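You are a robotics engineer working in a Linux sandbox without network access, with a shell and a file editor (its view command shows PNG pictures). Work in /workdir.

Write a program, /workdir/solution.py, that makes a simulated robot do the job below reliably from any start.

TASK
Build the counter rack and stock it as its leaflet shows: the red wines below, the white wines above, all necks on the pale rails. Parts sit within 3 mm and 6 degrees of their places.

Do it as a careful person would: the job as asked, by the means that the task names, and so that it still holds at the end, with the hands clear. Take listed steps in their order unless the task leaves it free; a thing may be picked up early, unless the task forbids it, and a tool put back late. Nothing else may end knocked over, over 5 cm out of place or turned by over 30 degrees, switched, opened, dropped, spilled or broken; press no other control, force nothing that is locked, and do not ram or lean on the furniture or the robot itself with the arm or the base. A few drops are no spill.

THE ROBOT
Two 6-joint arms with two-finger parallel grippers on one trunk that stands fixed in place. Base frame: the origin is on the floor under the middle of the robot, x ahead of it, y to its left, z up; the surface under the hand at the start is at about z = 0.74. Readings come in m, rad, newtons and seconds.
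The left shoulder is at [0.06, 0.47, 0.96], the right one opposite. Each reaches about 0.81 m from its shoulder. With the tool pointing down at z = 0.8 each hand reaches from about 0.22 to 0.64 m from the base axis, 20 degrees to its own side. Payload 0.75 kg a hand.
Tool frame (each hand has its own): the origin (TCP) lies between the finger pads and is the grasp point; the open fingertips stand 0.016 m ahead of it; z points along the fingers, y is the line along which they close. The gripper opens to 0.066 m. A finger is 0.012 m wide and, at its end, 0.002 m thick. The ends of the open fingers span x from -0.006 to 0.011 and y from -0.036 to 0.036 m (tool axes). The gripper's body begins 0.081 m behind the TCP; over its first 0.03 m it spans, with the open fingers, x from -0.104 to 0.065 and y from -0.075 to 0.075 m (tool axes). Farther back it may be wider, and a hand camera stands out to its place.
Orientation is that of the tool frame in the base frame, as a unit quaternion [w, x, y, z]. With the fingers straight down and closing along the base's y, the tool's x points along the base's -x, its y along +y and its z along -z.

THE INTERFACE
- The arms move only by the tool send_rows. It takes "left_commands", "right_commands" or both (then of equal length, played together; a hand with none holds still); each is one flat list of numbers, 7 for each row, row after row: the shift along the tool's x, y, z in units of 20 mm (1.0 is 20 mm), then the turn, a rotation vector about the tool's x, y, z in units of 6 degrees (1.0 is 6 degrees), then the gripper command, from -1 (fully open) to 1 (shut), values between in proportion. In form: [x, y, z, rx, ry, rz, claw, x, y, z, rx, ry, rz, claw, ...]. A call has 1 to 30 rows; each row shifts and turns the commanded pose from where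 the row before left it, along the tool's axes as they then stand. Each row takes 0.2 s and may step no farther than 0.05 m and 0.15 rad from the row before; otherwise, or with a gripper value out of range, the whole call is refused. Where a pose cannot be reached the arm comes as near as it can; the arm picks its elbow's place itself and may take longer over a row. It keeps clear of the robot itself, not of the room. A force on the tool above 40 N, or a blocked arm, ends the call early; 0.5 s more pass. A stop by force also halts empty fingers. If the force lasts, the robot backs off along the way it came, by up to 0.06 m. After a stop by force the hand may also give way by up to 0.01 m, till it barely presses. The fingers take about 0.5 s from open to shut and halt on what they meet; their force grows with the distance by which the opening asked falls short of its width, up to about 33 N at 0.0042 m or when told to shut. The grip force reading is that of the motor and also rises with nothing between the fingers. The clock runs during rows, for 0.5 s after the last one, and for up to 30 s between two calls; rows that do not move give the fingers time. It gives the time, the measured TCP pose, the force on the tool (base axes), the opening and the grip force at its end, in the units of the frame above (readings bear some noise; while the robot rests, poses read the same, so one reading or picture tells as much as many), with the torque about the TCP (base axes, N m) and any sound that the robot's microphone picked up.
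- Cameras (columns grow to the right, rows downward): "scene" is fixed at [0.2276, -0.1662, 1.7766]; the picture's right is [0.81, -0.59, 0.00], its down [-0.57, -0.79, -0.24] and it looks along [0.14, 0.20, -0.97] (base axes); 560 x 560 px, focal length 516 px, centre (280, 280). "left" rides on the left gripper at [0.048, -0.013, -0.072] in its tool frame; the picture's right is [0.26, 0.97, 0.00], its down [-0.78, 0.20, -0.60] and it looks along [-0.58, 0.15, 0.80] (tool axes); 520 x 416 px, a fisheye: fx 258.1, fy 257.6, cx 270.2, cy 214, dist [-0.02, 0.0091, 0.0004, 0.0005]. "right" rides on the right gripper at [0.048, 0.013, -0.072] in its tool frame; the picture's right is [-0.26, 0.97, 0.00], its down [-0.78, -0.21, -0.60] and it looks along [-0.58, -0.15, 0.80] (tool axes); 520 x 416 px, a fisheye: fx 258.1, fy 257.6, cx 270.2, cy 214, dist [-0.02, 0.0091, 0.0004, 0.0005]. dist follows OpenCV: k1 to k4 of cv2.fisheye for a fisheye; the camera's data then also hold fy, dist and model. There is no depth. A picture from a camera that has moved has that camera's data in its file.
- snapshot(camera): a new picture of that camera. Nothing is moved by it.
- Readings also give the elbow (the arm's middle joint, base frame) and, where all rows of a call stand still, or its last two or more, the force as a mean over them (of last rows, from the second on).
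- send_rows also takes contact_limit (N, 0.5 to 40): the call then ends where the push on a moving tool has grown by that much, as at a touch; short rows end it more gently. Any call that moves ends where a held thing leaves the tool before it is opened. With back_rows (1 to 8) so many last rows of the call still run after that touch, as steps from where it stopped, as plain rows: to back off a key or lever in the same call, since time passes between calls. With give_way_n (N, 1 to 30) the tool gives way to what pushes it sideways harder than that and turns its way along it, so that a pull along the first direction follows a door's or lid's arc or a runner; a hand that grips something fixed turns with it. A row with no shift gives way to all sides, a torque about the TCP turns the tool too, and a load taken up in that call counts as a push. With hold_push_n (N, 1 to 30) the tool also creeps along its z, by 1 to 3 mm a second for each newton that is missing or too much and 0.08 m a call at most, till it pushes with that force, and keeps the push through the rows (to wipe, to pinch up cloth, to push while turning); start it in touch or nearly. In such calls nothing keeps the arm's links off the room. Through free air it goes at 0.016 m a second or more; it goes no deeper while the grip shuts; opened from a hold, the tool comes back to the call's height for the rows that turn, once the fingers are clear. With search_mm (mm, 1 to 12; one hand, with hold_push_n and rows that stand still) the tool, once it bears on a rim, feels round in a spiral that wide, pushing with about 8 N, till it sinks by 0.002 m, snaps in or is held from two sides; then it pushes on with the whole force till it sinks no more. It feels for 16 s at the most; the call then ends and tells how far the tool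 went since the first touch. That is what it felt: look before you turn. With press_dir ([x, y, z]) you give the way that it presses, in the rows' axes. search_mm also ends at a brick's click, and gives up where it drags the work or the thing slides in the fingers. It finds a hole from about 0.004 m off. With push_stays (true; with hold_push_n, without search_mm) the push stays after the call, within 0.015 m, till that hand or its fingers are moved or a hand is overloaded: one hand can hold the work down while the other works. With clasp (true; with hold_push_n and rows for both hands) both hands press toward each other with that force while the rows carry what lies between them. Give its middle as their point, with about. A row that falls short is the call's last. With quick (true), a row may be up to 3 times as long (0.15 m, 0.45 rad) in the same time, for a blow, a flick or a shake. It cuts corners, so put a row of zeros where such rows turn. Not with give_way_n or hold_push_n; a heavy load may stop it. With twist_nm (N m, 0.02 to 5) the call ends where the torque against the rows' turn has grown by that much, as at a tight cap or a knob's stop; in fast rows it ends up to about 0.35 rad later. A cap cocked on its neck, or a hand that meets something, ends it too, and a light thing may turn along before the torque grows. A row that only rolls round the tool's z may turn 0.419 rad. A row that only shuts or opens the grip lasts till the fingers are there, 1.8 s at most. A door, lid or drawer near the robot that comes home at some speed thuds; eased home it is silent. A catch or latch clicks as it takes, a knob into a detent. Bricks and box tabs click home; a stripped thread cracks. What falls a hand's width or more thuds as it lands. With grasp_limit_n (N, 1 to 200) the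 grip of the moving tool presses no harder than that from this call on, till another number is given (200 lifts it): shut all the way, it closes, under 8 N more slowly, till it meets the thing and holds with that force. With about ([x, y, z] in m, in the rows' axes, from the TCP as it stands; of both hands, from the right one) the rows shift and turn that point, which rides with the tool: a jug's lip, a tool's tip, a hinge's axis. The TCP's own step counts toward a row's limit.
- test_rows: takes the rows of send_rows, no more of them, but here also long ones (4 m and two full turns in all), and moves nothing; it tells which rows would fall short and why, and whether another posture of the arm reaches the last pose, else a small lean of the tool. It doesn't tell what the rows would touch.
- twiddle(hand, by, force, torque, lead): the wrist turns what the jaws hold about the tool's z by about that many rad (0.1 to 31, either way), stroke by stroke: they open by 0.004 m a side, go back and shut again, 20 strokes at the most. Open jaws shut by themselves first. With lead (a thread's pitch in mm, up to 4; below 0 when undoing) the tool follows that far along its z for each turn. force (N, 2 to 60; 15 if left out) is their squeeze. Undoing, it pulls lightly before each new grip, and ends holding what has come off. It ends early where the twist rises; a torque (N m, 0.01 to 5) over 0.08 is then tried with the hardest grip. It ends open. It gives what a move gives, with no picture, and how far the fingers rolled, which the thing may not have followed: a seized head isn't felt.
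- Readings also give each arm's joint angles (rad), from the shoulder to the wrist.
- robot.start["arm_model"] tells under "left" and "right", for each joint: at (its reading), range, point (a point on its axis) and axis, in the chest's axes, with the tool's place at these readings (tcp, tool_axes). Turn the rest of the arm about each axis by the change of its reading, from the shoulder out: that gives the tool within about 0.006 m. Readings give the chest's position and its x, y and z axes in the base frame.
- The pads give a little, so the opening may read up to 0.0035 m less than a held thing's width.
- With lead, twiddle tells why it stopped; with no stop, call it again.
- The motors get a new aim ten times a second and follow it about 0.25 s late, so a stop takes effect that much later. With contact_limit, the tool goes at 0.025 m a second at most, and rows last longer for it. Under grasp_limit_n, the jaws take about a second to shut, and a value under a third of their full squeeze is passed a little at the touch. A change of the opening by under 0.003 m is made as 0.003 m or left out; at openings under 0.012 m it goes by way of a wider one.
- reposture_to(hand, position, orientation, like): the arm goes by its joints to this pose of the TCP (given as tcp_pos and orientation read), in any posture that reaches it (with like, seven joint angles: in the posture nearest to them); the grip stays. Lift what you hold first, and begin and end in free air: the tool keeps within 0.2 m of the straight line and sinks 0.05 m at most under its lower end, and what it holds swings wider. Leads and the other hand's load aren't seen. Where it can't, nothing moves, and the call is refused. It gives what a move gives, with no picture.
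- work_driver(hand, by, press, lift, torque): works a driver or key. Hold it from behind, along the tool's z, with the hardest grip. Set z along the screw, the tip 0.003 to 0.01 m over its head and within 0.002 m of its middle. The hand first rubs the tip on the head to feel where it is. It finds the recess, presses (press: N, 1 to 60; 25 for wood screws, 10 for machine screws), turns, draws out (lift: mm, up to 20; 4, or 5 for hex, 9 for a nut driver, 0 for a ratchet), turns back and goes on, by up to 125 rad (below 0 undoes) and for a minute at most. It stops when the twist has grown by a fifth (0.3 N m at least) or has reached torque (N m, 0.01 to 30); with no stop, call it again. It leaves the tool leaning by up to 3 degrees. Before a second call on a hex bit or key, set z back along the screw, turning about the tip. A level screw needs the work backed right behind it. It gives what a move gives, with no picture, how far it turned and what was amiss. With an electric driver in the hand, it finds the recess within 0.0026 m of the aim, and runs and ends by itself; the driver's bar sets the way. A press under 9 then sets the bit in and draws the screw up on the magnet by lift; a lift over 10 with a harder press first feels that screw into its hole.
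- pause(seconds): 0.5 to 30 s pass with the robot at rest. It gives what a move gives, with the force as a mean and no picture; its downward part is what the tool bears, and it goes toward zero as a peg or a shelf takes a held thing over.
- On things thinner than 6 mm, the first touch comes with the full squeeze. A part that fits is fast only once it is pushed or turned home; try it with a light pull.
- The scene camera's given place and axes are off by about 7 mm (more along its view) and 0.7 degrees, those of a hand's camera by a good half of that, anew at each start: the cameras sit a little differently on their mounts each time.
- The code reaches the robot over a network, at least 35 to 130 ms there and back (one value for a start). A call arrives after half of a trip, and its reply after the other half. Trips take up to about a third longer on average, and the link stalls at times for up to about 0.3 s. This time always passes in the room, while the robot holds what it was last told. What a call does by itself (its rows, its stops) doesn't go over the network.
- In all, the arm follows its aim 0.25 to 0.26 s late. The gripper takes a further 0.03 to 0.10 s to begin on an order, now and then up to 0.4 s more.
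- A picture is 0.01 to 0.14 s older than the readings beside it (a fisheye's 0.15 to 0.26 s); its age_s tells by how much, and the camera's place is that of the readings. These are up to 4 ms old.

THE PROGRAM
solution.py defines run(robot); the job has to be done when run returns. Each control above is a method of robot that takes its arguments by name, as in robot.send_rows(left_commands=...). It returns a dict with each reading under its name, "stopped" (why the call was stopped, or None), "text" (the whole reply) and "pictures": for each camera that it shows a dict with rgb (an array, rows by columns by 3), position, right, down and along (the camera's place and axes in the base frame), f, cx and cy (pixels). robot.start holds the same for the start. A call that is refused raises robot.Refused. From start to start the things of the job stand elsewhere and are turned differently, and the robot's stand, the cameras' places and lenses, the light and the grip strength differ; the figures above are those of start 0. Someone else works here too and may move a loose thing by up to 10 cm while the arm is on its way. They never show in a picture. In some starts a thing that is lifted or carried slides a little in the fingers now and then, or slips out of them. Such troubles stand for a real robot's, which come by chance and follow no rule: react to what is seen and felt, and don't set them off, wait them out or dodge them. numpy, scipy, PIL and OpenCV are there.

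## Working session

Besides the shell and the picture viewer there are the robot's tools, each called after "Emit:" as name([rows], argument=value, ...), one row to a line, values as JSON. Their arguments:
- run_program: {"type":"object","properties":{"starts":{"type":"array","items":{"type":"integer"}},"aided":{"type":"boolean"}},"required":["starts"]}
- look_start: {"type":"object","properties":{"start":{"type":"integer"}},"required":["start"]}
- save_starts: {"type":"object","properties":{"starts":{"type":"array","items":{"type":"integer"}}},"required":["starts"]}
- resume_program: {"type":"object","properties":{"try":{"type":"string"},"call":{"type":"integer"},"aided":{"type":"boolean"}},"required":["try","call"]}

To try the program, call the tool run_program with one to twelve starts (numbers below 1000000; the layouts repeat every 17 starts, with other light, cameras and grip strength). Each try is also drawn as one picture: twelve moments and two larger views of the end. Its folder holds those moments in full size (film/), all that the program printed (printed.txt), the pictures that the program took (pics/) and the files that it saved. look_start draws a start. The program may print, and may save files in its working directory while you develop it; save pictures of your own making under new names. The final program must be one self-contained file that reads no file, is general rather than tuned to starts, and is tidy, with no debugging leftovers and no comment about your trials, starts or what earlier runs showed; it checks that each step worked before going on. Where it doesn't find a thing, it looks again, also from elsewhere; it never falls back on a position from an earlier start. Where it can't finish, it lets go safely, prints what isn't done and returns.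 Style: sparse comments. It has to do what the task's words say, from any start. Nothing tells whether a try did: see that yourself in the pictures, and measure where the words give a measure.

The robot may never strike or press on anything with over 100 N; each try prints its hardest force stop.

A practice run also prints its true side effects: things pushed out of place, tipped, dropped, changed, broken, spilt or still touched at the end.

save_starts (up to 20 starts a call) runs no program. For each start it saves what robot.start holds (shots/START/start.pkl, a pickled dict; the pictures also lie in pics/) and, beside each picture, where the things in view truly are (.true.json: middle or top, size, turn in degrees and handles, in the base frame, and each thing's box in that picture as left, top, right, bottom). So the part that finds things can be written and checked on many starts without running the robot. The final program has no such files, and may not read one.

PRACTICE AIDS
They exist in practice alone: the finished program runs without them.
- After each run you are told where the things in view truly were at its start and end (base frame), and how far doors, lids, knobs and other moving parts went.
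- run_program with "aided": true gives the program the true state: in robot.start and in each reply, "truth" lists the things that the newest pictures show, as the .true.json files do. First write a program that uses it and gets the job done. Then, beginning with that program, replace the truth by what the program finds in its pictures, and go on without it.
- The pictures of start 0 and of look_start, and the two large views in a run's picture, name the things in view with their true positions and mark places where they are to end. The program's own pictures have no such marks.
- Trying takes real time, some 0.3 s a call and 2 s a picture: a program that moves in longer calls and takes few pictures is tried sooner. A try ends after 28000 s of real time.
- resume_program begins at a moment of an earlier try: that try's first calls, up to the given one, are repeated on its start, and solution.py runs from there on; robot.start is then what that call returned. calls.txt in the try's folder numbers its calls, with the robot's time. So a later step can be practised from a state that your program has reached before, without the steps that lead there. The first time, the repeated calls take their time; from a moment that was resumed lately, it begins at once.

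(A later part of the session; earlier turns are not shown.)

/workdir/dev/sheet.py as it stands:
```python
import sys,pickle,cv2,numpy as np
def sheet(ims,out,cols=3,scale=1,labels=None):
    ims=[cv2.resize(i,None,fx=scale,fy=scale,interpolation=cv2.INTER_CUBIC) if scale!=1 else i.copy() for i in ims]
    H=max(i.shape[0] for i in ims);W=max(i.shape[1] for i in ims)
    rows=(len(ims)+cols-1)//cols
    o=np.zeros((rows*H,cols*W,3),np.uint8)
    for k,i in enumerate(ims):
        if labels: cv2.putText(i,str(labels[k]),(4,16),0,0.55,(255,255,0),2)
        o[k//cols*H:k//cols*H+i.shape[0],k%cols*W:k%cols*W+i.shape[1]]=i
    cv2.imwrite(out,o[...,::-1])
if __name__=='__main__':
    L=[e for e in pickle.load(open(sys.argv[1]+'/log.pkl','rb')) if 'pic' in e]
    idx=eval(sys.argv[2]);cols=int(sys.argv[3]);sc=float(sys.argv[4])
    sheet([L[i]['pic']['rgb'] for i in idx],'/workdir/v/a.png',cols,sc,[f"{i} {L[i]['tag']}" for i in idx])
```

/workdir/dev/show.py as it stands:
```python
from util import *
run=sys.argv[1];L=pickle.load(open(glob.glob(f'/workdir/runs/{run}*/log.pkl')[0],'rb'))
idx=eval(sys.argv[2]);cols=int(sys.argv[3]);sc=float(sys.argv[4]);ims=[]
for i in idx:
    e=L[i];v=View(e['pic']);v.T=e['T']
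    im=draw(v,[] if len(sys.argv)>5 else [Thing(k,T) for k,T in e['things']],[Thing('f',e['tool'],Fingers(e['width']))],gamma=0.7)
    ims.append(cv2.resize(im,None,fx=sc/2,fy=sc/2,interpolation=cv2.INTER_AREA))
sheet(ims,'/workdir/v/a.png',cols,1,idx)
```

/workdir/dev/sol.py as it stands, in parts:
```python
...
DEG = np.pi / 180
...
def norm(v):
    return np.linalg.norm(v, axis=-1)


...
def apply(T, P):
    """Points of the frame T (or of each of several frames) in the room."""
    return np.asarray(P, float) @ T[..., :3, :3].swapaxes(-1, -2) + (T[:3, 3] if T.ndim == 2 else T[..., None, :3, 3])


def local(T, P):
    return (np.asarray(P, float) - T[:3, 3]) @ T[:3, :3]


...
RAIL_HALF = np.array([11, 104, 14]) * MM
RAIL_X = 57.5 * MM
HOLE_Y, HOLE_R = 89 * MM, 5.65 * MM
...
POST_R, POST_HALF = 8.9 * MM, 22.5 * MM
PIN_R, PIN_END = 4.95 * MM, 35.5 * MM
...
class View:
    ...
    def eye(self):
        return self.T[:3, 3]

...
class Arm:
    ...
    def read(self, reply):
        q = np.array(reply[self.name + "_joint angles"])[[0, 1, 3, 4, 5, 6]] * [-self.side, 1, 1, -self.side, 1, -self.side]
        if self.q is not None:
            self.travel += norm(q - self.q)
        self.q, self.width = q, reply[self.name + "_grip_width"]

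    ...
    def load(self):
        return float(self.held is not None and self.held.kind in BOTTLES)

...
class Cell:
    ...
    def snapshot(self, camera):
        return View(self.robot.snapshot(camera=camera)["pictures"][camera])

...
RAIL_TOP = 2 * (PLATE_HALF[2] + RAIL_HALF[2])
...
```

```bash
cd /workdir && F='TAKE|PUT|JUDGE|STOPPED|TROUBLE|FREE|SURVEY|TEXT'; echo ==42; grep -nE "$F" runs/015_start42/trace.txt | grep -v "TROUBLE the .* arm was stopped" | cut -c1-170 | head -70
```

```text
==42
21:  47.8 SURVEY 10 re[361 243 776] wh[361 -248 776] re[360 331 776] wh[361 -336 776] pa[537 -231 765] da[544 136 765] po[527 -77 786] po[479 -145 786] po[422 -401 776] p
22:  47.8 TAKE red left cost 2.4 [0.360 0.331 0.776] -> [0.363 -0.039 0.796] grip [-4 -1 -21] tool z [0.10 -0.21 -0.97] x [-0.99 -0.02 -0.10] 
34:  85.1 PUT slot cost 1.2 [0.362 -0.039 0.796] tool z [0.12 -0.20 -0.97]
67: 111.1 JUDGE red [0.0 -0.0 -0.8] 0.0 deg seated
68: 111.1 TAKE red left cost 1.6 [0.360 0.245 0.776] -> [0.362 0.033 0.796] grip [-4 -1 -22] tool z [-0.00 -0.14 -0.99] x [-1.00 0.01 0.00] 
81: 124.8 PUT slot cost 1.0 [0.362 0.033 0.796] tool z [-0.00 -0.13 -0.99]
98: 136.7 JUDGE red [0.0 -0.0 -0.4] 0.0 deg seated
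99: 136.7 TAKE post right cost 0.5 [0.529 -0.077 0.786] -> [0.307 0.086 0.813] grip [1 0 14] tool z [0.30 0.09 -0.95] x [-0.91 -0.26 -0.31] 
114: 160.7 PUT slot cost 0.2 [0.307 0.086 0.813] tool z [0.07 0.31 -0.95]
137: 181.9 JUDGE post [0.1 -0.0 0.5] 0.1 deg seated
138: 181.9 TAKE post right cost 0.3 [0.422 -0.401 0.776] -> [0.306 -0.093 0.813] grip [3 0 13] tool z [0.00 0.10 -0.99] x [-0.03 -0.99 -0.10] 
150: 196.4 PUT slot cost 0.1 [0.306 -0.092 0.813] tool z [0.04 0.10 -0.99]
163: 209.8 JUDGE post [0.2 0.0 0.6] 0.1 deg seated
164: 209.8 TAKE post right cost 0.1 [0.480 -0.145 0.786] -> [0.422 -0.092 0.813] grip [2 0 14] tool z [0.16 0.13 -0.98] x [-0.75 -0.63 -0.21] 
176: 222.0 PUT slot cost 0.1 [0.421 -0.093 0.813] tool z [0.06 0.19 -0.98]
192: 236.6 JUDGE post [-0.3 -0.2 0.3] 0.2 deg seated
193: 236.6 TAKE post right cost 10.6 [0.594 0.023 0.751] -> [0.421 0.086 0.813] grip [11 0 24] tool z [0.47 0.53 -0.71] x [-0.77 -0.14 -0.62] 
206: 250.8 PUT slot cost 0.8 [0.421 0.086 0.813] tool z [0.55 0.39 -0.74]
252: 290.1 JUDGE post [-0.5 0.4 1.7] 0.2 deg seated
253: 290.1 TAKE dark left cost 0.9 [0.545 0.137 0.764] -> [0.421 -0.003 0.849] grip [0 -1 12] tool z [0.03 -0.31 -0.95] x [-0.09 0.95 -0.31] 
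267: 316.3 PUT slot cost 0.2 [0.420 -0.003 0.849] tool z [0.00 -0.31 -0.95]
268: 318.4 STOPPED stopped in row 4 (left hand): the held thing left the tool; the commanded pose is now the measured one
270: 318.4 FREE HANDS
292: 364.3 SURVEY 10 re[363 33 796] wh[360 -248 775] re[363 -39 796] wh[360 -336 776] pa[538 -231 764] po[307 86 812] po[422 -92 813] po[307 -92 813] po[422 86 813] da[54
293: 364.3 JUDGE red [-0.4 -0.3 -0.4] 0.2 deg seated
294: 364.3 JUDGE red [-0.5 -0.4 -0.8] 0.1 deg seated
295: 364.3 JUDGE post [0.2 0.2 -0.3] 0.1 deg seated
296: 364.3 JUDGE post [-0.2 0.0 0.0] 0.3 deg seated
297: 364.3 JUDGE post [0.0 0.5 0.1] 0.1 deg seated
298: 364.3 JUDGE post [-0.1 0.2 0.1] 0.1 deg seated
299: 364.3 TAKE dark left cost 0.9 [0.541 0.138 0.764] -> [0.422 -0.003 0.849] grip [0 6 9] tool z [0.03 -0.31 -0.95] x [0.10 -0.95 0.31] 
314: 383.9 PUT slot cost 0.2 [0.421 -0.003 0.849] tool z [-0.00 -0.32 -0.95]
366: 420.9 JUDGE dark [0.1 -0.7 0.1] 0.8 deg seated
367: 420.9 TAKE pale right cost 0.3 [0.538 -0.232 0.764] -> [0.306 -0.003 0.849] grip [0 -4 11] tool z [-0.00 0.00 -1.00] x [-0.07 -1.00 -0.00] 
382: 443.6 PUT slot cost 0.1 [0.307 -0.003 0.849] tool z [0.01 -0.00 -1.00]
419: 472.2 JUDGE pale [1.0 0.2 -1.5] 0.9 deg seated
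420: 472.2 TAKE white right cost 3.0 [0.360 -0.336 0.776] -> [0.363 0.036 0.869] grip [-4 1 -21] tool z [0.10 0.27 -0.96] x [-0.99 0.03 -0.10] 
433: 486.5 PUT slot cost 1.1 [0.363 0.034 0.869] tool z [0.11 0.28 -0.95]
479: 519.9 JUDGE white [0.0 0.0 0.7] 0.0 deg seated
480: 519.9 TAKE white right cost 1.7 [0.360 -0.254 0.776] -> [0.363 -0.038 0.869] grip [-4 1 -22] tool z [0.00 0.14 -0.99] x [-1.00 0.03 0.00] 
495: 535.0 PUT slot cost 1.1 [0.363 -0.039 0.869] tool z [0.02 0.14 -0.99]
514: 549.7 JUDGE white [0.0 0.0 -0.1] 0.0 deg seated
534: 591.7 SURVEY 10 re[365 32 796] wh[363 -38 869] re[365 -38 796] wh[362 34 868] pa[307 -2 849] po[308 86 812] po[422 -92 813] po[307 -91 812] po[422 86 812] da[422 -2 
535: 591.7 JUDGE red [-0.1 0.4 -1.1] 0.4 deg seated
536: 591.7 JUDGE white [-0.5 -1.0 0.5] 0.1 deg seated
537: 591.7 JUDGE red [0.1 -1.3 -1.7] 0.4 deg NOT SEATED
538: 591.7 JUDGE white [0.1 -1.1 1.5] 0.1 deg seated
539: 591.7 JUDGE pale [-0.5 0.8 -0.2] 0.1 deg seated
540: 591.7 JUDGE post [-0.4 0.2 -0.0] 0.0 deg seated
541: 591.7 JUDGE post [-0.4 0.5 0.0] 0.0 deg seated
542: 591.7 JUDGE post [-0.4 0.9 -0.0] 0.0 deg seated
543: 591.7 JUDGE post [-0.7 0.5 -0.0] 0.0 deg seated
544: 591.7 JUDGE dark [-0.8 1.0 -0.2] 0.2 deg seated
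```

```bash
cd /workdir && sed -n 346,380p runs/015_start41/trace.txt | cut -c1-200; cd dev; python - <<'EOF'
from util import *
L=pickle.load(open('/workdir/runs/015_start41/log.pkl','rb'))
for i in (87,88,89,90,91,92,93):
    print(i,[(t['name'][-4:],t['centre'],t['tilt']) for t in L[i]['truth'] if 'post' in t['name'] or 'pale' in t['name'] or 'base' in t['name']])
EOF
python show.py 015_start41 "[88,89,90,91,92,93]" 3 0.9 raw
```

```text
 427.7 PUT slot cost 0.2 [0.337 -0.158 0.849] tool z [-0.03 -0.01 -1.00]
 432.8    follow 19 miss [1.7 -0.5 2.4] [-5 -5 -2 2 1 -7] F [8 11 -2] w 21.2
 432.8 look 87 c269 r 0.2s d[-0.6 -1.8 -0.5][-0.2 -0.2 0.1] board 0.68 base 0.63/96 held 0.55/204 slid[0.1 0.1 -0.2][0.3 0.1 -0.0] err[-0.0 -0.4 -0.9] tilt 0
 434.7    follow 4 miss [0.8 0.2 0.4] [-1 -3 3 -1 -7 0] F [3 1 3] w 21.2
 435.7    follow 1 miss [-0.8 -0.4 -1.4] [2 3 0 -3 3 4] F [-2 -4 1] w 21.2
 436.7    follow 1 miss [-0.4 -0.7 -1.4] [0 4 0 -1 3 -5] F [1 2 -6] w 21.2
 437.7    follow 1 miss [0.8 0.8 1.4] [0 -3 0 -1 -4 4] F [5 6 -4] w 21.2
 438.6    follow 1 miss [-0.3 -0.6 -0.6] [0 2 0 -1 3 -2] F [-5 -6 1] w 21.2
 438.6   settled 1.5
 438.6 look 88 c275 r 0.2s d[0.2 0.0 -0.3][-0.1 0.0 -0.2] board 0.56 base 0.52/89 held 0.61/206 slid[-0.0 -0.0 0.2][0.1 -0.2 0.1] err[0.2 0.2 -1.1] tilt 1
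 438.6   settled 1.6
 439.9    follow 1 miss [-0.8 -0.0 -0.0] [0 0 0 4 3 2] F [-2 -3 1] w 21.2
 440.9    follow 1 miss [0.1 -0.2 0.0] [0 0 0 -1 1 -1] F [-3 -5 -1] w 21.2
 440.9   settled 1.0
 440.9 look 89 c278 r 0.2s d[0.2 -0.1 -0.3][-0.0 -0.1 0.0] board 0.74 base 0.54/88 held 0.65/205 slid[-0.0 0.0 -0.0][-0.0 0.1 -0.1] err[-0.0 -0.4 -1.3] tilt 0
 440.9   settled 1.5
 442.2    follow 1 miss [-1.1 -0.4 -1.3] [0 3 0 4 3 1] F [0 1 -8] w 21.2
 443.1    follow 1 miss [0.9 0.2 -0.1] [0 0 0 -3 -4 1] F [4 4 -6] w 21.2
 444.1    follow 1 miss [0.3 0.2 0.0] [1 0 0 -3 -1 1] F [2 2 -4] w 21.2
 444.1   settled 0.9
 444.1 look 90 c282 r 0.2s d[-0.6 0.1 0.1][0.1 -0.1 -0.0] board 0.69 base 0.59/89 held 0.63/207 slid[-0.0 -0.0 0.1][0.0 -0.1 0.0] err[-0.6 -1.0 -1.0] tilt 0
 444.1   settled 0.3
 446.6    follow 6 miss [2.5 4.7 13.3] [2 -21 -18 1 15 5] F [-1 -2 23] w 21.2
 446.6 look 91 c284 r 0.2s d[0.0 0.1 0.1][-0.0 -0.1 0.0] board 0.77 base 0.52/93 held 0.67/206 slid[-0.0 0.1 -0.6][0.3 -1.0 0.0] err[-0.8 -0.0 -0.1] tilt 1
 448.0 TEXT heard: thud
 448.0    follow 2 miss [1.0 0.5 0.4] [-2 0 -1 2 -2 -6] F [1 -0 -7] w 21.2
 448.0 look 92 c286 r 0.6s d[1.0 0.9 0.7][0.1 0.4 -0.1] board 0.68 base 0.31/73 held 0.69/210 slid[-0.0 -0.1 0.1][0.6 -0.2 -0.0] err[-34.7 4.4 0.0] tilt 1
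 449.9 TEXT heard: thud, thud, thud
 449.9    follow 2 miss [1.4 2.1 2.1] [-0 1 -9 1 3 4] F [8 9 -4] w 21.2
 450.9    follow 1 miss [-1.1 -1.7 -1.6] [0 3 2 -1 6 1] F [-2 -2 2] w 21.2
 451.9    follow 1 miss [0.1 -0.1 -0.4] [0 1 0 -1 -0 -4] F [6 7 -4] w 21.2
 451.9   settled 0.8
 451.9 look 93 FAILED
 451.9 TROUBLE the right hand's picture does not match the work place
 451.9 FREE HANDS
87 [('post', [0.312, -0.239, 0.812], 0), ('post', [0.312, -0.061, 0.812], 0), ('post', [0.427, -0.239, 0.812], 0), ('post', [0.426, -0.061, 0.812], 0), ('rail', [0.313, -0.152, 0.893], 0), ('base', [0.369, -0.15, 0.77], 0)]
88 [('post', [0.312, -0.239, 0.812], 0), ('post', [0.312, -0.061, 0.812], 0), ('post', [0.427, -0.239, 0.812], 0), ('post', [0.426, -0.061, 0.812], 0), ('rail', [0.311, -0.151, 0.865], 1), ('base', [0.369, -0.15, 0.77], 0)]
89 [('post', [0.312, -0.239, 0.812], 0), ('post', [0.312, -0.061, 0.812], 0), ('post', [0.427, -0.239, 0.812], 0), ('post', [0.426, -0.061, 0.812], 0), ('rail', [0.312, -0.15, 0.865], 0), ('base', [0.369, -0.15, 0.77], 0)]
90 [('post', [0.312, -0.239, 0.812], 0), ('post', [0.312, -0.061, 0.812], 0), ('post', [0.427, -0.239, 0.812], 0), ('post', [0.426, -0.061, 0.812], 0), ('rail', [0.312, -0.149, 0.866], 0), ('base', [0.369, -0.15, 0.77], 0)]
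91 [('post', [0.313, -0.238, 0.813], 3), ('post', [0.313, -0.059, 0.813], 4), ('post', [0.427, -0.239, 0.812], 0), ('post', [0.426, -0.061, 0.812], 0), ('rail', [0.315, -0.145, 0.862], 1), ('base', [0.369, -0.15, 0.77], 0)]
92 [('post', [0.177, -0.188, 0.474], 96), ('post', [0.294, -0.046, 0.813], 2), ('post', [0.774, -0.127, 0.813], 61), ('post', [0.369, -0.028, 0.816], 146), ('rail', [0.315, -0.144, 0.869], 1), ('base', [0.332, -0.146, 0.77], 0)]
93 [('post', [0.215, -0.236, 0.009], 90), ('post', [0.295, -0.047, 0.812], 0), ('post', [0.644, -0.122, 0.749], 90), ('post', [0.327, -0.029, 0.759], 90), ('rail', [0.31, -0.15, 0.865], 1), ('base', [0.332, -0.146, 0.77], 0)]
```

View /workdir/v/a.png

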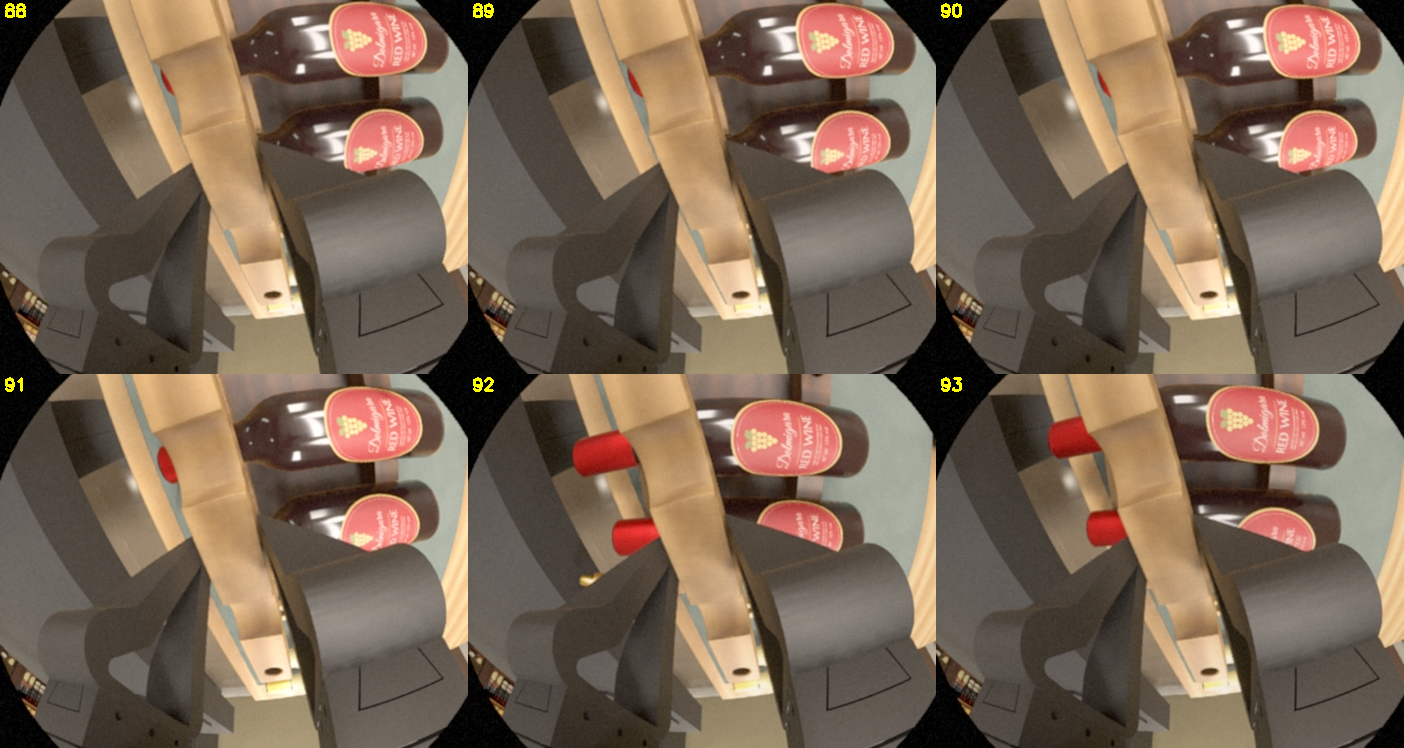

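```bash
cd /workdir && cat > solution.py <<'EOF'
def show(robot, tag):
    r = robot.snapshot(camera="left")
    print(tag, "%.1f" % r.get("t", 0), [(t["name"][-4:], [round(c*1000) for c in t["centre"]], t["tilt"]) for t in r["truth"] if t["name"][-4:] in ("post", "base") and t["centre"][1] > -0.12])
def run(robot):
    show(robot, "start")
    claw = 1 - 2 * 31.8 / 66
    robot.send_rows(left_commands=[0, 0, 0, 0, 0, 0, claw] * 3)
    show(robot, "opened")
    robot.pause(seconds=1)
    show(robot, "waited")
    for k in range(3):
        robot.send_rows(left_commands=[0, 0, -0.4, 0, 0, 0, claw] * 2)
        show(robot, "lift")
EOF
```

```text
(no output)
```

Emit:
resume_program(try="015_start35", call=224, aided=true)

```text
start 35: the program ran to its end; ended at 371 s after 11 calls; force stops 0; side effects: none; picture: runs/016_start35/film.png
truly, at the start (base frame, m): brass rack post middle [0.494, 0.045, 0.785], turned -85.0 degrees; brass rack post middle [0.525, -0.128, 0.785], turned 118.0 degrees; brass rack post middle [0.391, 0.293, 0.775], turned -27.0 degrees; brass rack post middle [0.386, -0.287, 0.785], turned 99.0 degrees; pale neck rail middle [0.658, -0.201, 0.751], turned -96.0 degrees; dark body rail middle [0.56, 0.118, 0.764], turned -96.0 degrees; sealed red quarter bottle middle [0.415, 0.145, 0.775], turned 90.0 degrees; sealed red quarter bottle middle [0.415, 0.233, 0.775], turned 90.0 degrees; sealed white quarter bottle middle [0.415, -0.345, 0.775], turned 90.0 degrees; sealed white quarter bottle middle [0.415, -0.433, 0.775], turned 90.0 degrees; bottle rack base middle [0.419, -0.1, 0.77], turned -90.0 degrees; counter rack work board middle [0.459, -0.1, 0.751], turned -90.0 degrees
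truly, at the end (base frame, m): brass rack post middle [0.402, 0.007, 0.771], turned -121.0 degrees; brass rack post middle [0.45, -0.26, 0.785], turned -147.0 degrees; brass rack post middle [0.362, -0.024, 0.792], turned 16.0 degrees; brass rack post middle [0.442, 0.032, 0.759], turned -87.0 degrees; pale neck rail middle [0.658, -0.201, 0.751], turned -96.0 degrees; dark body rail middle [0.56, 0.118, 0.764], turned -96.0 degrees; sealed red quarter bottle middle [0.472, -0.107, 0.81], turned 28.0 degrees; sealed red quarter bottle middle [0.451, -0.047, 0.798], turned -69.0 degrees; sealed white quarter bottle middle [0.415, -0.345, 0.776], turned 90.0 degrees; sealed white quarter bottle middle [0.415, -0.433, 0.776], turned 90.0 degrees; bottle rack base middle [0.406, -0.087, 0.77], turned -84.0 degrees; counter rack work board middle [0.459, -0.1, 0.751], turned -90.0 degrees
start 0.0 [('post', [477, -12, 812], 0), ('post', [363, -13, 813], 5), ('base', [419, -100, 770], 0)]
opened 0.0 [('post', [389, 14, 786], 26), ('post', [362, -25, 792], 39), ('post', [442, 32, 759], 90), ('base', [406, -87, 770], 0)]
waited 0.0 [('post', [402, 7, 771], 90), ('post', [362, -24, 792], 38), ('post', [442, 32, 759], 90), ('base', [406, -87, 770], 0)]
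lift 0.0 [('post', [402, 7, 771], 90), ('post', [362, -24, 792], 38), ('post', [442, 32, 759], 90), ('base', [406, -87, 770], 0)]
lift 0.0 [('post', [402, 7, 771], 90), ('post', [362, -24, 792], 38), ('post', [442, 32, 759], 90), ('base', [406, -87, 770], 0)]
lift 0.0 [('post', [402, 7, 771], 90), ('post', [362, -24, 792], 38), ('post', [442, 32, 759], 90), ('base', [406, -87, 770], 0)]
```

```bash
cd /workdir/dev && python - <<'EOF'
from util import *
np.set_printoptions(precision=2,suppress=True)
L=pickle.load(open('/workdir/runs/015_start35/log.pkl','rb'))
for i in (70,71,72,73,74):
    e=L[i];B=[T for k,T in e['things'] if k=='base'][0];P=e['things'][-1][1]
    ax=P[:3,2]*np.sign(P[2,2]); tip=P[:3,3]-PIN_END*ax
    print(i,'tip',(local(B,tip)-(-RAIL_X,HOLE_Y,RAIL_TOP))*1000,'axis deg',ax@B[:3,:3]/DEG,'tool x',e['tool'][:3,0],'y',e['tool'][:3,1], 'z',e['tool'][:3,2])
EOF
cat ../runs/016_start35/calls.txt | tail -12; ls ../runs/016_start35
```

```text
70 tip [ 0.61 -0.07  3.29] axis deg [ 0.24  0.05 57.3 ] tool x [-0.31  0.93 -0.21] y [ 0.95  0.31 -0.02] z [ 0.05 -0.2  -0.98]
71 tip [ 3.22 -4.23  1.02] axis deg [ 0.5  -2.48 57.24] tool x [-0.3   0.93 -0.23] y [ 0.95  0.3  -0.01] z [ 0.07 -0.23 -0.97]
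72 tip [ 1.64 -0.29  4.  ] axis deg [ 1.98 -5.16 57.03] tool x [-0.3   0.93 -0.23] y [ 0.95  0.3  -0.01] z [ 0.06 -0.22 -0.97]
73 tip [-0.12  0.6   2.44] axis deg [ 0.47 -0.18 57.29] tool x [-0.3   0.9  -0.32] y [ 0.95  0.31 -0.01] z [ 0.09 -0.3  -0.95]
74 tip [ -0.02   0.31 -12.03] axis deg [ 1.05 -3.28 57.19] tool x [-0.29  0.9  -0.32] y [ 0.95  0.31 -0.  ] z [ 0.1  -0.31 -0.95]
224 363.9 s snapshot
225 363.9 s snapshot
226 365.7 s send_rows
227 365.8 s snapshot
228 367.4 s pause
229 367.5 s snapshot
230 368.5 s send_rows
231 368.6 s snapshot
232 369.5 s send_rows
233 369.6 s snapshot
234 370.6 s send_rows
235 370.7 s snapshot
calls.txt
film
film.png
pics
printed.txt
solution.py
```

```bash
cd /workdir && cat > solution.py <<'EOF'
def show(robot, tag, r0=None):
    r = robot.snapshot(camera="left")
    print(tag, [([round(c*1000) for c in t["centre"]], t["tilt"]) for t in r["truth"] if t["name"][-4:] in ("post", "base") and t["centre"][1] > -0.12 and t["centre"][0] < 0.46], r0 and (r0["left_force"], r0["left_grip_width"], r0["left_gripper_force"], [round(c*1000,1) for c in r0["left_tcp_pos"]]))
def run(robot):
    show(robot, "waited", robot.pause(seconds=3))
    for w in (13, 16, 19, 22, 25, 32):
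        show(robot, w, robot.send_rows(left_commands=[0, 0, 0, 0, 0, 0, 1 - 2 * w / 66] * 3))
EOF
```

```text
(no output)
```

Emit:
resume_program(try="015_start35", call=224, aided=true)

```text
start 35: the program ran to its end; ended at 376 s after 14 calls; force stops 0; side effects: none; picture: runs/017_start35/film.png
truly, at the start (base frame, m): brass rack post middle [0.494, 0.045, 0.785], turned -85.0 degrees; brass rack post middle [0.525, -0.128, 0.785], turned 118.0 degrees; brass rack post middle [0.391, 0.293, 0.775], turned -27.0 degrees; brass rack post middle [0.386, -0.287, 0.785], turned 99.0 degrees; pale neck rail middle [0.658, -0.201, 0.751], turned -96.0 degrees; dark body rail middle [0.56, 0.118, 0.764], turned -96.0 degrees; sealed red quarter bottle middle [0.415, 0.145, 0.775], turned 90.0 degrees; sealed red quarter bottle middle [0.415, 0.233, 0.775], turned 90.0 degrees; sealed white quarter bottle middle [0.415, -0.345, 0.775], turned 90.0 degrees; sealed white quarter bottle middle [0.415, -0.433, 0.775], turned 90.0 degrees; bottle rack base middle [0.419, -0.1, 0.77], turned -90.0 degrees; counter rack work board middle [0.459, -0.1, 0.751], turned -90.0 degrees
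truly, at the end (base frame, m): brass rack post middle [0.531, 0.018, 0.759], turned -175.0 degrees; brass rack post middle [0.45, -0.261, 0.785], turned -147.0 degrees; brass rack post middle [0.364, -0.02, 0.812], turned -25.0 degrees; brass rack post middle [0.576, -0.174, 0.759], turned -150.0 degrees; pale neck rail middle [0.658, -0.201, 0.751], turned -96.0 degrees; dark body rail middle [0.561, 0.117, 0.764], turned -95.0 degrees; sealed red quarter bottle middle [0.434, -0.135, 0.796], turned 99.0 degrees; sealed red quarter bottle middle [0.424, -0.064, 0.796], turned 99.0 degrees; sealed white quarter bottle middle [0.415, -0.345, 0.776], turned 90.0 degrees; sealed white quarter bottle middle [0.415, -0.433, 0.776], turned 90.0 degrees; bottle rack base middle [0.434, -0.099, 0.77], turned -81.0 degrees; counter rack work board middle [0.459, -0.101, 0.751], turned -90.0 degrees; counter rack leaflet middle [0.807, -0.126, 0.873], turned -86.0 degrees
waited [([363, -13, 813], 5), ([419, -100, 770], 0)] ([3.0, -2.5, 3.9], 0.0168, 31.3, [361.4, -16.7, 824.6])
13 [([363, -13, 813], 5), ([419, -100, 770], 0)] ([-3.6, 4.7, 0.5], 0.0172, 19.5, [361.4, -16.7, 824.6])
16 [([363, -13, 813], 5), ([419, -100, 770], 0)] ([-3.6, 4.3, 0.0], 0.0175, 6.9, [361.4, -16.7, 824.6])
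19 [([364, -20, 813], 0), ([434, -99, 770], 0)] ([-0.5, -1.1, 0.0], 0.0187, 0.0, [361.7, -16.6, 824.6])
22 [([364, -20, 812], 0), ([434, -99, 770], 0)] ([-0.4, 0.6, -0.3], 0.0218, 0.0, [360.9, -17.1, 824.6])
25 [([364, -20, 812], 0), ([434, -99, 770], 0)] ([0.1, 0.3, -0.8], 0.0246, 0.0, [360.9, -17.1, 824.6])
32 [([364, -20, 812], 0), ([434, -99, 770], 0)] ([-0.3, -0.4, -0.2], 0.0316, 0.0, [360.9, -17.1, 824.6])
```

```bash
cd /workdir/dev && cat > t30.py <<'EOF'
from util import *
import re
np.set_printoptions(precision=1,suppress=True)
# per put of a post/rail: the lead errors at each look, and true tilts
for run in sorted(sum((glob.glob(f'/workdir/runs/{p}*/log.pkl') for p in sys.argv[1:]),[])):
    L=pickle.load(open(run,'rb'));tr=open(run.replace('log.pkl','trace.txt')).read().splitlines()
    print(run.split('/')[-2]);cur=None;rows=[]
    for l in tr:
        if 'TAKE' in l: kind=l.split()[2];arm=l.split()[3][0]
        if 'PUT slot' in l and kind in('post','pale','dark'): cur=[]
        elif cur is not None and ' look ' in l and 'held' in l: cur.append(int(l.split()[2]))
        elif cur is not None and ('grip' in l or 'TROUBLE' in l):
            s=''
            for i in cur[1:]:
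                e=L[i];B=[T for k,T in e['things'] if k=='base'][0];P=e['things'][-1][1]
                if kind=='post':
                    ax=P[:3,2]*np.sign(P[2,2]); t=local(B,P[:3,3]-PIN_END*ax);t=(t-(np.sign(t[0])*RAIL_X,np.sign(t[1])*HOLE_Y,RAIL_TOP))*1000
                    near=min([t_ for t_ in e['truth'] if 'post' in t_['name']],key=lambda t_:norm(np.array(t_['centre'])-P[:3,3]))
                    s+=' (%.1f %.1f %.0f)%d'%(*t,near['tilt'])
                else:
                    t=local(B,apply(P,[(0,y,-RAIL_HALF[2]) for y in(-HOLE_Y,HOLE_Y)]));t=(t-np.c_[np.sign(t[:,0])*RAIL_X,np.sign(t[:,1])*HOLE_Y,[RAIL_TOP+POST_HALF+PIN_END]*2])*1000
                    s+=' (%.1f,%.1f %.1f %.0f,%.0f)%d'%(*t[:,0],t[:,1].mean(),*t[:,2],max([t_['tilt'] for t_ in e['truth'] if 'post' in t_['name']]+[0]))
            print(' ',kind,arm,s);cur=None
EOF
python t30.py 012 015
```

```text
012_start34
  post r  (-0.1 -0.4 2)1 (0.3 0.2 -13)1
  post l  (-0.2 0.5 4)0 (0.3 -0.2 -13)0
  post l  (-0.7 0.1 3)0 (-0.6 0.3 -12)0
  post r  (0.6 -0.5 2)0 (0.2 -0.2 2)0 (-0.7 -0.1 -12)0
  dark l  (-0.1,-0.6 0.7 2,3)0 (-0.1,-0.4 0.2 3,3)0 (-0.3,-0.3 -0.2 -12,-13)0
  pale r  (0.4,-0.2 0.3 3,3)0 (-0.2,1.2 -0.0 -13,-13)0
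012_start36
  post r  (-0.6 0.3 2)1 (-0.2 0.2 -12)0
  post r  (-0.3 0.1 3)0 (-0.2 0.2 -12)0
  post r  (-0.7 -0.0 4)1 (-0.4 0.2 -12)0
  post l  (0.9 -0.6 2)1 (1.5 0.6 3)1 (-0.2 -0.3 3)1 (0.3 -0.1 -13)1
  dark r  (-0.2,-0.4 0.4 4,4)0 (-0.6,-0.9 1.1 -13,-12)0
  pale r  (0.0,-0.1 -0.3 3,2)0 (0.3,0.1 -0.0 -14,-13)0
012_start44
  post r  (0.1 0.5 4)1 (0.2 -0.1 -12)1
  post l  (0.2 0.1 3)0 (-0.1 0.4 -12)2
  post r  (-0.6 -0.5 4)1 (0.3 -1.0 4)1 (0.1 -0.3 4)1 (-0.8 0.1 -14)1
  post l  (-0.7 0.6 3)0 (0.4 -0.1 2)0 (-0.2 0.1 -12)0
  dark l  (-1.0,-0.8 1.0 0,1)0 (0.1,0.2 0.1 4,3)0 (0.5,1.5 -1.1 -11,-12)1
  pale r  (-0.2,-0.1 -0.1 3,3)0 (-0.4,-0.4 -0.6 -14,-13)0
012_start46
  post l  (-0.5 0.1 1)1 (0.1 -0.8 -12)0
  post l  (0.7 0.7 4)0 (0.3 0.4 4)0 (0.3 -0.2 -13)0
  post r  (0.3 -0.1 4)0 (1.4 1.4 1)8 (0.4 -0.7 3)8 (0.7 -0.1 3)0 (0.1 -0.2 -12)1
  post l  (-0.4 -0.0 2)0 (-0.5 -0.4 -12)0
  dark l  (1.2,1.2 0.2 4,4)0 (-0.3,-0.4 0.6 4,4)0 (0.4,-0.5 -0.7 -13,-12)0
  pale r  (0.3,0.2 -0.5 3,3)0 (0.3,0.3 0.3 -14,-13)1
015_start35
  post l  (2.0 0.4 3)1 (-1.2 0.9 4)1 (-0.3 0.2 3)1 (0.2 0.1 -12)1
  post r  (-0.8 0.5 3)0 (0.7 -0.0 3)0 (-0.7 -0.1 -12)0
  post l  (0.6 -0.1 3)1 (3.2 -4.2 1)6 (1.6 -0.3 4)6 (-0.1 0.6 2)2 (-0.0 0.3 -12)5
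015_start37
  post l  (0.7 0.5 2)1 (0.9 -0.1 3)0 (0.2 0.6 2)0 (0.3 -0.0 -13)1
  post r  (0.8 -0.2 4)0 (0.1 -1.2 4)1 (0.5 0.1 4)1 (2.0 -1.9 2)13 (2.0 -2.2 4)13 (0.5 0.0 2)0 (3.2 2.1 1)10 (4.4 3.0 7)10 (2.3 -0.0 2)1 (1.4 -0.1 2)1 (5.2 0.4 1)8 (5.6 0.4 5)8
  post r  (1.4 -1.0 3)0 (0.8 -0.6 3)0 (0.3 0.4 4)1 (3.1 1.2 1)10 (4.8 -1.2 4)10 (-0.1 0.6 4)0 (0.2 -0.0 -12)1
  post r  (-0.0 -1.4 2)1 (0.3 0.2 2)1 (1.6 2.4 1)8 (2.6 0.2 4)8 (-0.5 0.5 4)1 (0.2 -0.1 -12)1
  post r  (-0.0 0.3 4)0 (0.1 0.2 -12)0
  pale r  (-0.1,0.3 -0.0 3,2)0 (3.1,2.6 -0.1 -13,-13)2
  dark l  (1.4,0.7 0.4 -2,-2)1 (-0.3,0.1 -0.0 5,5)0 (0.4,0.3 -0.8 -12,-13)1
015_start39
  post l  (-1.0 -0.9 1)0 (0.8 -0.3 4)1 (1.2 -0.0 4)1 (-0.0 0.5 4)1 (-0.6 -0.1 -13)1
  post r  (0.3 0.8 4)0 (-0.2 0.4 4)0 (2.0 1.1 1)10 (2.1 0.9 6)10 (-0.7 -0.6 3)1 (0.0 0.5 3)1 (0.2 -0.2 -12)1
  post r  (-1.2 1.0 4)1 (-0.1 -0.2 4)1 (0.2 -0.2 -13)1
  post l  (0.2 0.5 3)0 (-0.1 -0.1 -12)1
  dark l  (2.4,-0.9 -2.3 2,3)0 (0.5,-0.0 -1.1 9,9)0 (0.1,-0.6 -0.3 5,4)0 (0.8,0.6 -2.1 -1,-13)2 (-1.1,-0.1 -0.5 10,-4)0 (0.5,0.9 0.7 2,2)0 (-0.7,-0.2 0.7 2,2)0 (2.8,0.7 -0.9 1,2)0 (-0.6,-1.0 -0.9 5,7)0 (-0.4,0.2 -1.8 -1,-12)1 (0.4,0.1 -2.1 13,1)0 (1.8,3.3 1.0 4,4)0 (1.0,2.1 0.3 2,3)0 (1.1,2.7 -1.7 -13,0)2 (-0.2,1.7 -1.5 -2,11)0 (-0.1,0.5 -1.1 6,7)0 (2.6,0.5 -2.5 6,5)0 (-1.2,-1.2 -0.5 5,4)0 (-1.2,0.9 -2.1 -1,0)5 (-0.7,0.6 -1.1 3,3)0 (0.1,0.2 1.7 2,3)0 (-0.0,1.5 -0.5 -1,-0)3 (-2.8,-0.1 1.5 4,3)0 (-2.6,-2.0 0.4 -0,-1)0 (1.1,1.4 -1.3 2,3)0 (-0.1,-0.2 -0.8 4,4)0 (0.9,-0.2 -2.3 -13,-13)2
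  pale r  (-0.1,-0.1 -0.0 2,4)0 (0.0,0.5 0.3 -13,-14)0
015_start40
  post r  (0.2 0.0 4)0 (0.3 -0.6 -12)1
  post l  (-0.1 -0.2 3)0 (0.4 -0.1 -14)1
  post r  (1.0 -0.7 3)0 (0.5 0.2 3)0 (-0.1 0.1 -13)1
  post l  (-0.5 -0.2 2)0 (-0.7 0.1 -12)2
  pale r  (0.1,-0.8 -0.7 2,1)0 (0.2,-0.4 0.6 4,5)0 (-0.7,-0.7 0.2 3,5)0 (0.7,1.6 1.4 2,5)0 (0.3,-0.1 -0.4 -13,-13)0
  dark l  (1.7,0.7 -0.1 3,3)0 (0.4,0.4 0.3 2,3)0 (0.1,-0.1 0.3 -12,-12)0
015_start41
  post r  (0.1 -0.5 3)1 (0.5 -0.5 -14)1
  post r  (0.4 0.1 2)0 (-0.5 -0.2 -12)0
  post r  (-0.1 -0.4 5)0 (0.7 -0.7 3)0 (-0.1 -0.6 3)0 (-0.1 -0.1 -12)1
  post r  (1.3 1.3 3)0 (0.4 1.1 3)1 (-0.8 -1.1 3)1 (-0.1 -0.2 3)1 (0.4 0.2 -13)1
  pale r 
  pale r  (-0.4,-0.2 -0.8 3,1)0 (0.9,0.1 -0.4 2,1)0 (0.1,-0.2 0.1 3,3)0 (2.8,2.9 5.0 -0,0)4 (5.6,5.8 6.5 7,7)146
015_start42
  post r  (0.8 1.1 1)1 (-0.3 -0.6 2)2 (-0.1 -0.1 -12)2
  post r  (-0.3 -0.4 3)0 (0.2 -0.1 -12)0
  post r  (-0.8 0.1 4)0 (-0.4 -0.5 -12)0
  post r  (-0.8 -0.9 4)180 (0.3 -0.4 5)180 (0.7 -0.7 5)180 (0.4 0.5 4)179 (1.5 2.8 1)178 (1.9 3.9 8)178 (-0.5 -0.1 4)180 (-0.9 -0.2 -12)177
  dark l 
  dark l  (0.3,1.7 0.7 0,2)180 (0.4,-0.6 0.3 2,3)180 (4.3,2.2 -2.5 0,-10)178 (4.4,2.2 -2.8 10,-1)177 (0.9,1.3 0.1 2,2)180 (-0.1,1.3 0.5 1,2)180 (0.8,-0.9 1.2 2,2)180 (0.3,-0.4 0.4 2,2)180 (0.9,0.8 -0.6 -12,-12)180
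  pale r  (-1.5,-0.7 -2.0 0,1)180 (-0.8,-0.6 -0.6 1,0)180 (-1.5,-0.9 -0.8 2,-0)180 (0.6,0.5 0.1 3,3)180 (0.3,0.4 0.3 -13,-14)180
```

```bash
cd /workdir && cat > solution.py <<'EOF'
import numpy as np
from scipy.spatial.transform import Rotation
def run(robot):
    S = {}
    def state():
        r = robot.snapshot(camera="left")
        posts = [t for t in r["truth"] if "post" in t["name"]]
        p = min(posts, key=lambda t: np.linalg.norm(np.array(t["centre"]) - (0.362, -0.011, 0.812)))
        b = [t for t in r["truth"] if "base" in t["name"]][0]
        if np.abs(np.array(b["centre"]) - (0.419, -0.1, 0.77)).max() > 0.004 or p["tilt"] > 12: raise RuntimeError("boom %s %s" % (p, b["centre"]))
        return p["tilt"], round(p["centre"][2] * 1000)
    def send(d, w, n=2):
        R = Rotation.from_quat(np.roll(S["r"]["left_orientation"], -1)).as_matrix() if S else np.eye(3)
        S["r"] = robot.send_rows(left_commands=[float(v) for v in R.T @ np.array(d) / 0.02 / n] + [0, 0, 0, 1 - 2 * w / 66] + ([float(v) for v in R.T @ np.array(d) / 0.02 / n] + [0, 0, 0, 1 - 2 * w / 66]) * (n - 1))
        return np.array(S["r"]["left_tcp_pos"])
    def servo(goal, w, tol=0.0006):
        p = np.array(S["r"]["left_tcp_pos"])
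        for _ in range(12):
            if np.linalg.norm(goal - p) < tol: break
            p = send(np.clip(0.9 * (goal - p), -0.003, 0.003), w)
        return p
    p0 = send((0, 0, 0), 0)
    out = []
    try:
        home = p0 + (-0.0008, 0.0028, 0)
        servo(home, 0); out.append(("straight", state()))
        send((0, 0, 0), 24, 3); out.append(("open", state()))
        for h in (3, 3, 6, 6, 6, 9, 9, 9, 9, 9, 9, 11, 11, 11, 11, 11, 11):
            servo(home, 24); send((0, 0, 0), 0, 3); servo(home + (0, 0, h / 1000), 0, 0.001); out.append(["h", h, state()])
            send((0, 0, 0), 24, 3); out[-1].append(state())
        for k in range(40):
            a, d = k * 2.4, 0.001 + 0.00006 * k
            servo(home, 24); send((0, 0, 0), 0, 3); servo(home + (d * np.cos(a), d * np.sin(a), 0), 0); out.append(["t", state()])
            send((0, 0, 0), 24, 3); out[-1].append(state())
    except RuntimeError as e:
        print(str(e)[:200])
    print(str(out).replace(" ", "").replace("'", ""))
EOF
```

```text
(no output)
```

Emit:
resume_program(try="015_start35", call=224, aided=true)

```text
start 35: the program ran to its end; ended at 517 s after 162 calls; force stops 1, the hardest at 42 N; side effects: none; picture: runs/018_start35/film.png
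truly, at the start (base frame, m): brass rack post middle [0.494, 0.045, 0.785], turned -85.0 degrees; brass rack post middle [0.525, -0.128, 0.785], turned 118.0 degrees; brass rack post middle [0.391, 0.293, 0.775], turned -27.0 degrees; brass rack post middle [0.386, -0.287, 0.785], turned 99.0 degrees; pale neck rail middle [0.658, -0.201, 0.751], turned -96.0 degrees; dark body rail middle [0.56, 0.118, 0.764], turned -96.0 degrees; sealed red quarter bottle middle [0.415, 0.145, 0.775], turned 90.0 degrees; sealed red quarter bottle middle [0.415, 0.233, 0.775], turned 90.0 degrees; sealed white quarter bottle middle [0.415, -0.345, 0.775], turned 90.0 degrees; sealed white quarter bottle middle [0.415, -0.433, 0.775], turned 90.0 degrees; bottle rack base middle [0.419, -0.1, 0.77], turned -90.0 degrees; counter rack work board middle [0.459, -0.1, 0.751], turned -90.0 degrees
truly, at the end (base frame, m): brass rack post middle [0.536, -0.005, 0.759], turned -87.0 degrees; brass rack post middle [0.449, -0.26, 0.785], turned -147.0 degrees; brass rack post middle [0.358, -0.017, 0.812], turned 24.0 degrees; brass rack post middle [0.398, -0.245, 0.759], turned -17.0 degrees; pale neck rail middle [0.658, -0.201, 0.751], turned -96.0 degrees; dark body rail middle [0.56, 0.118, 0.764], turned -95.0 degrees; sealed red quarter bottle middle [0.423, -0.141, 0.796], turned 91.0 degrees; sealed red quarter bottle middle [0.414, -0.069, 0.796], turned 91.0 degrees; sealed white quarter bottle middle [0.415, -0.345, 0.776], turned 90.0 degrees; sealed white quarter bottle middle [0.415, -0.433, 0.776], turned 90.0 degrees; bottle rack base middle [0.417, -0.105, 0.77], turned -89.0 degrees; counter rack work board middle [0.459, -0.1, 0.751], turned -90.0 degrees
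boom {'name': 'brass rack post', 'centre': [0.358, -0.017, 0.812], 'size': [0.018, 0.018, 0.071], 'yaw': 24.0, 'tilt': 0, 'foot_top_z': [0.777, 0.848]} [0.417, -0.105, 0.77]
[(straight,(2,813)),(open,(0,812)),[h,3,(5,819),(1,813)],[h,3,(2,816),(6,813)],[h,6,(0,819),(6,813)],[h,6,(1,819),(0,812)],[h,6,(4,821),(1,813)],[h,9,(1,824)]]
```

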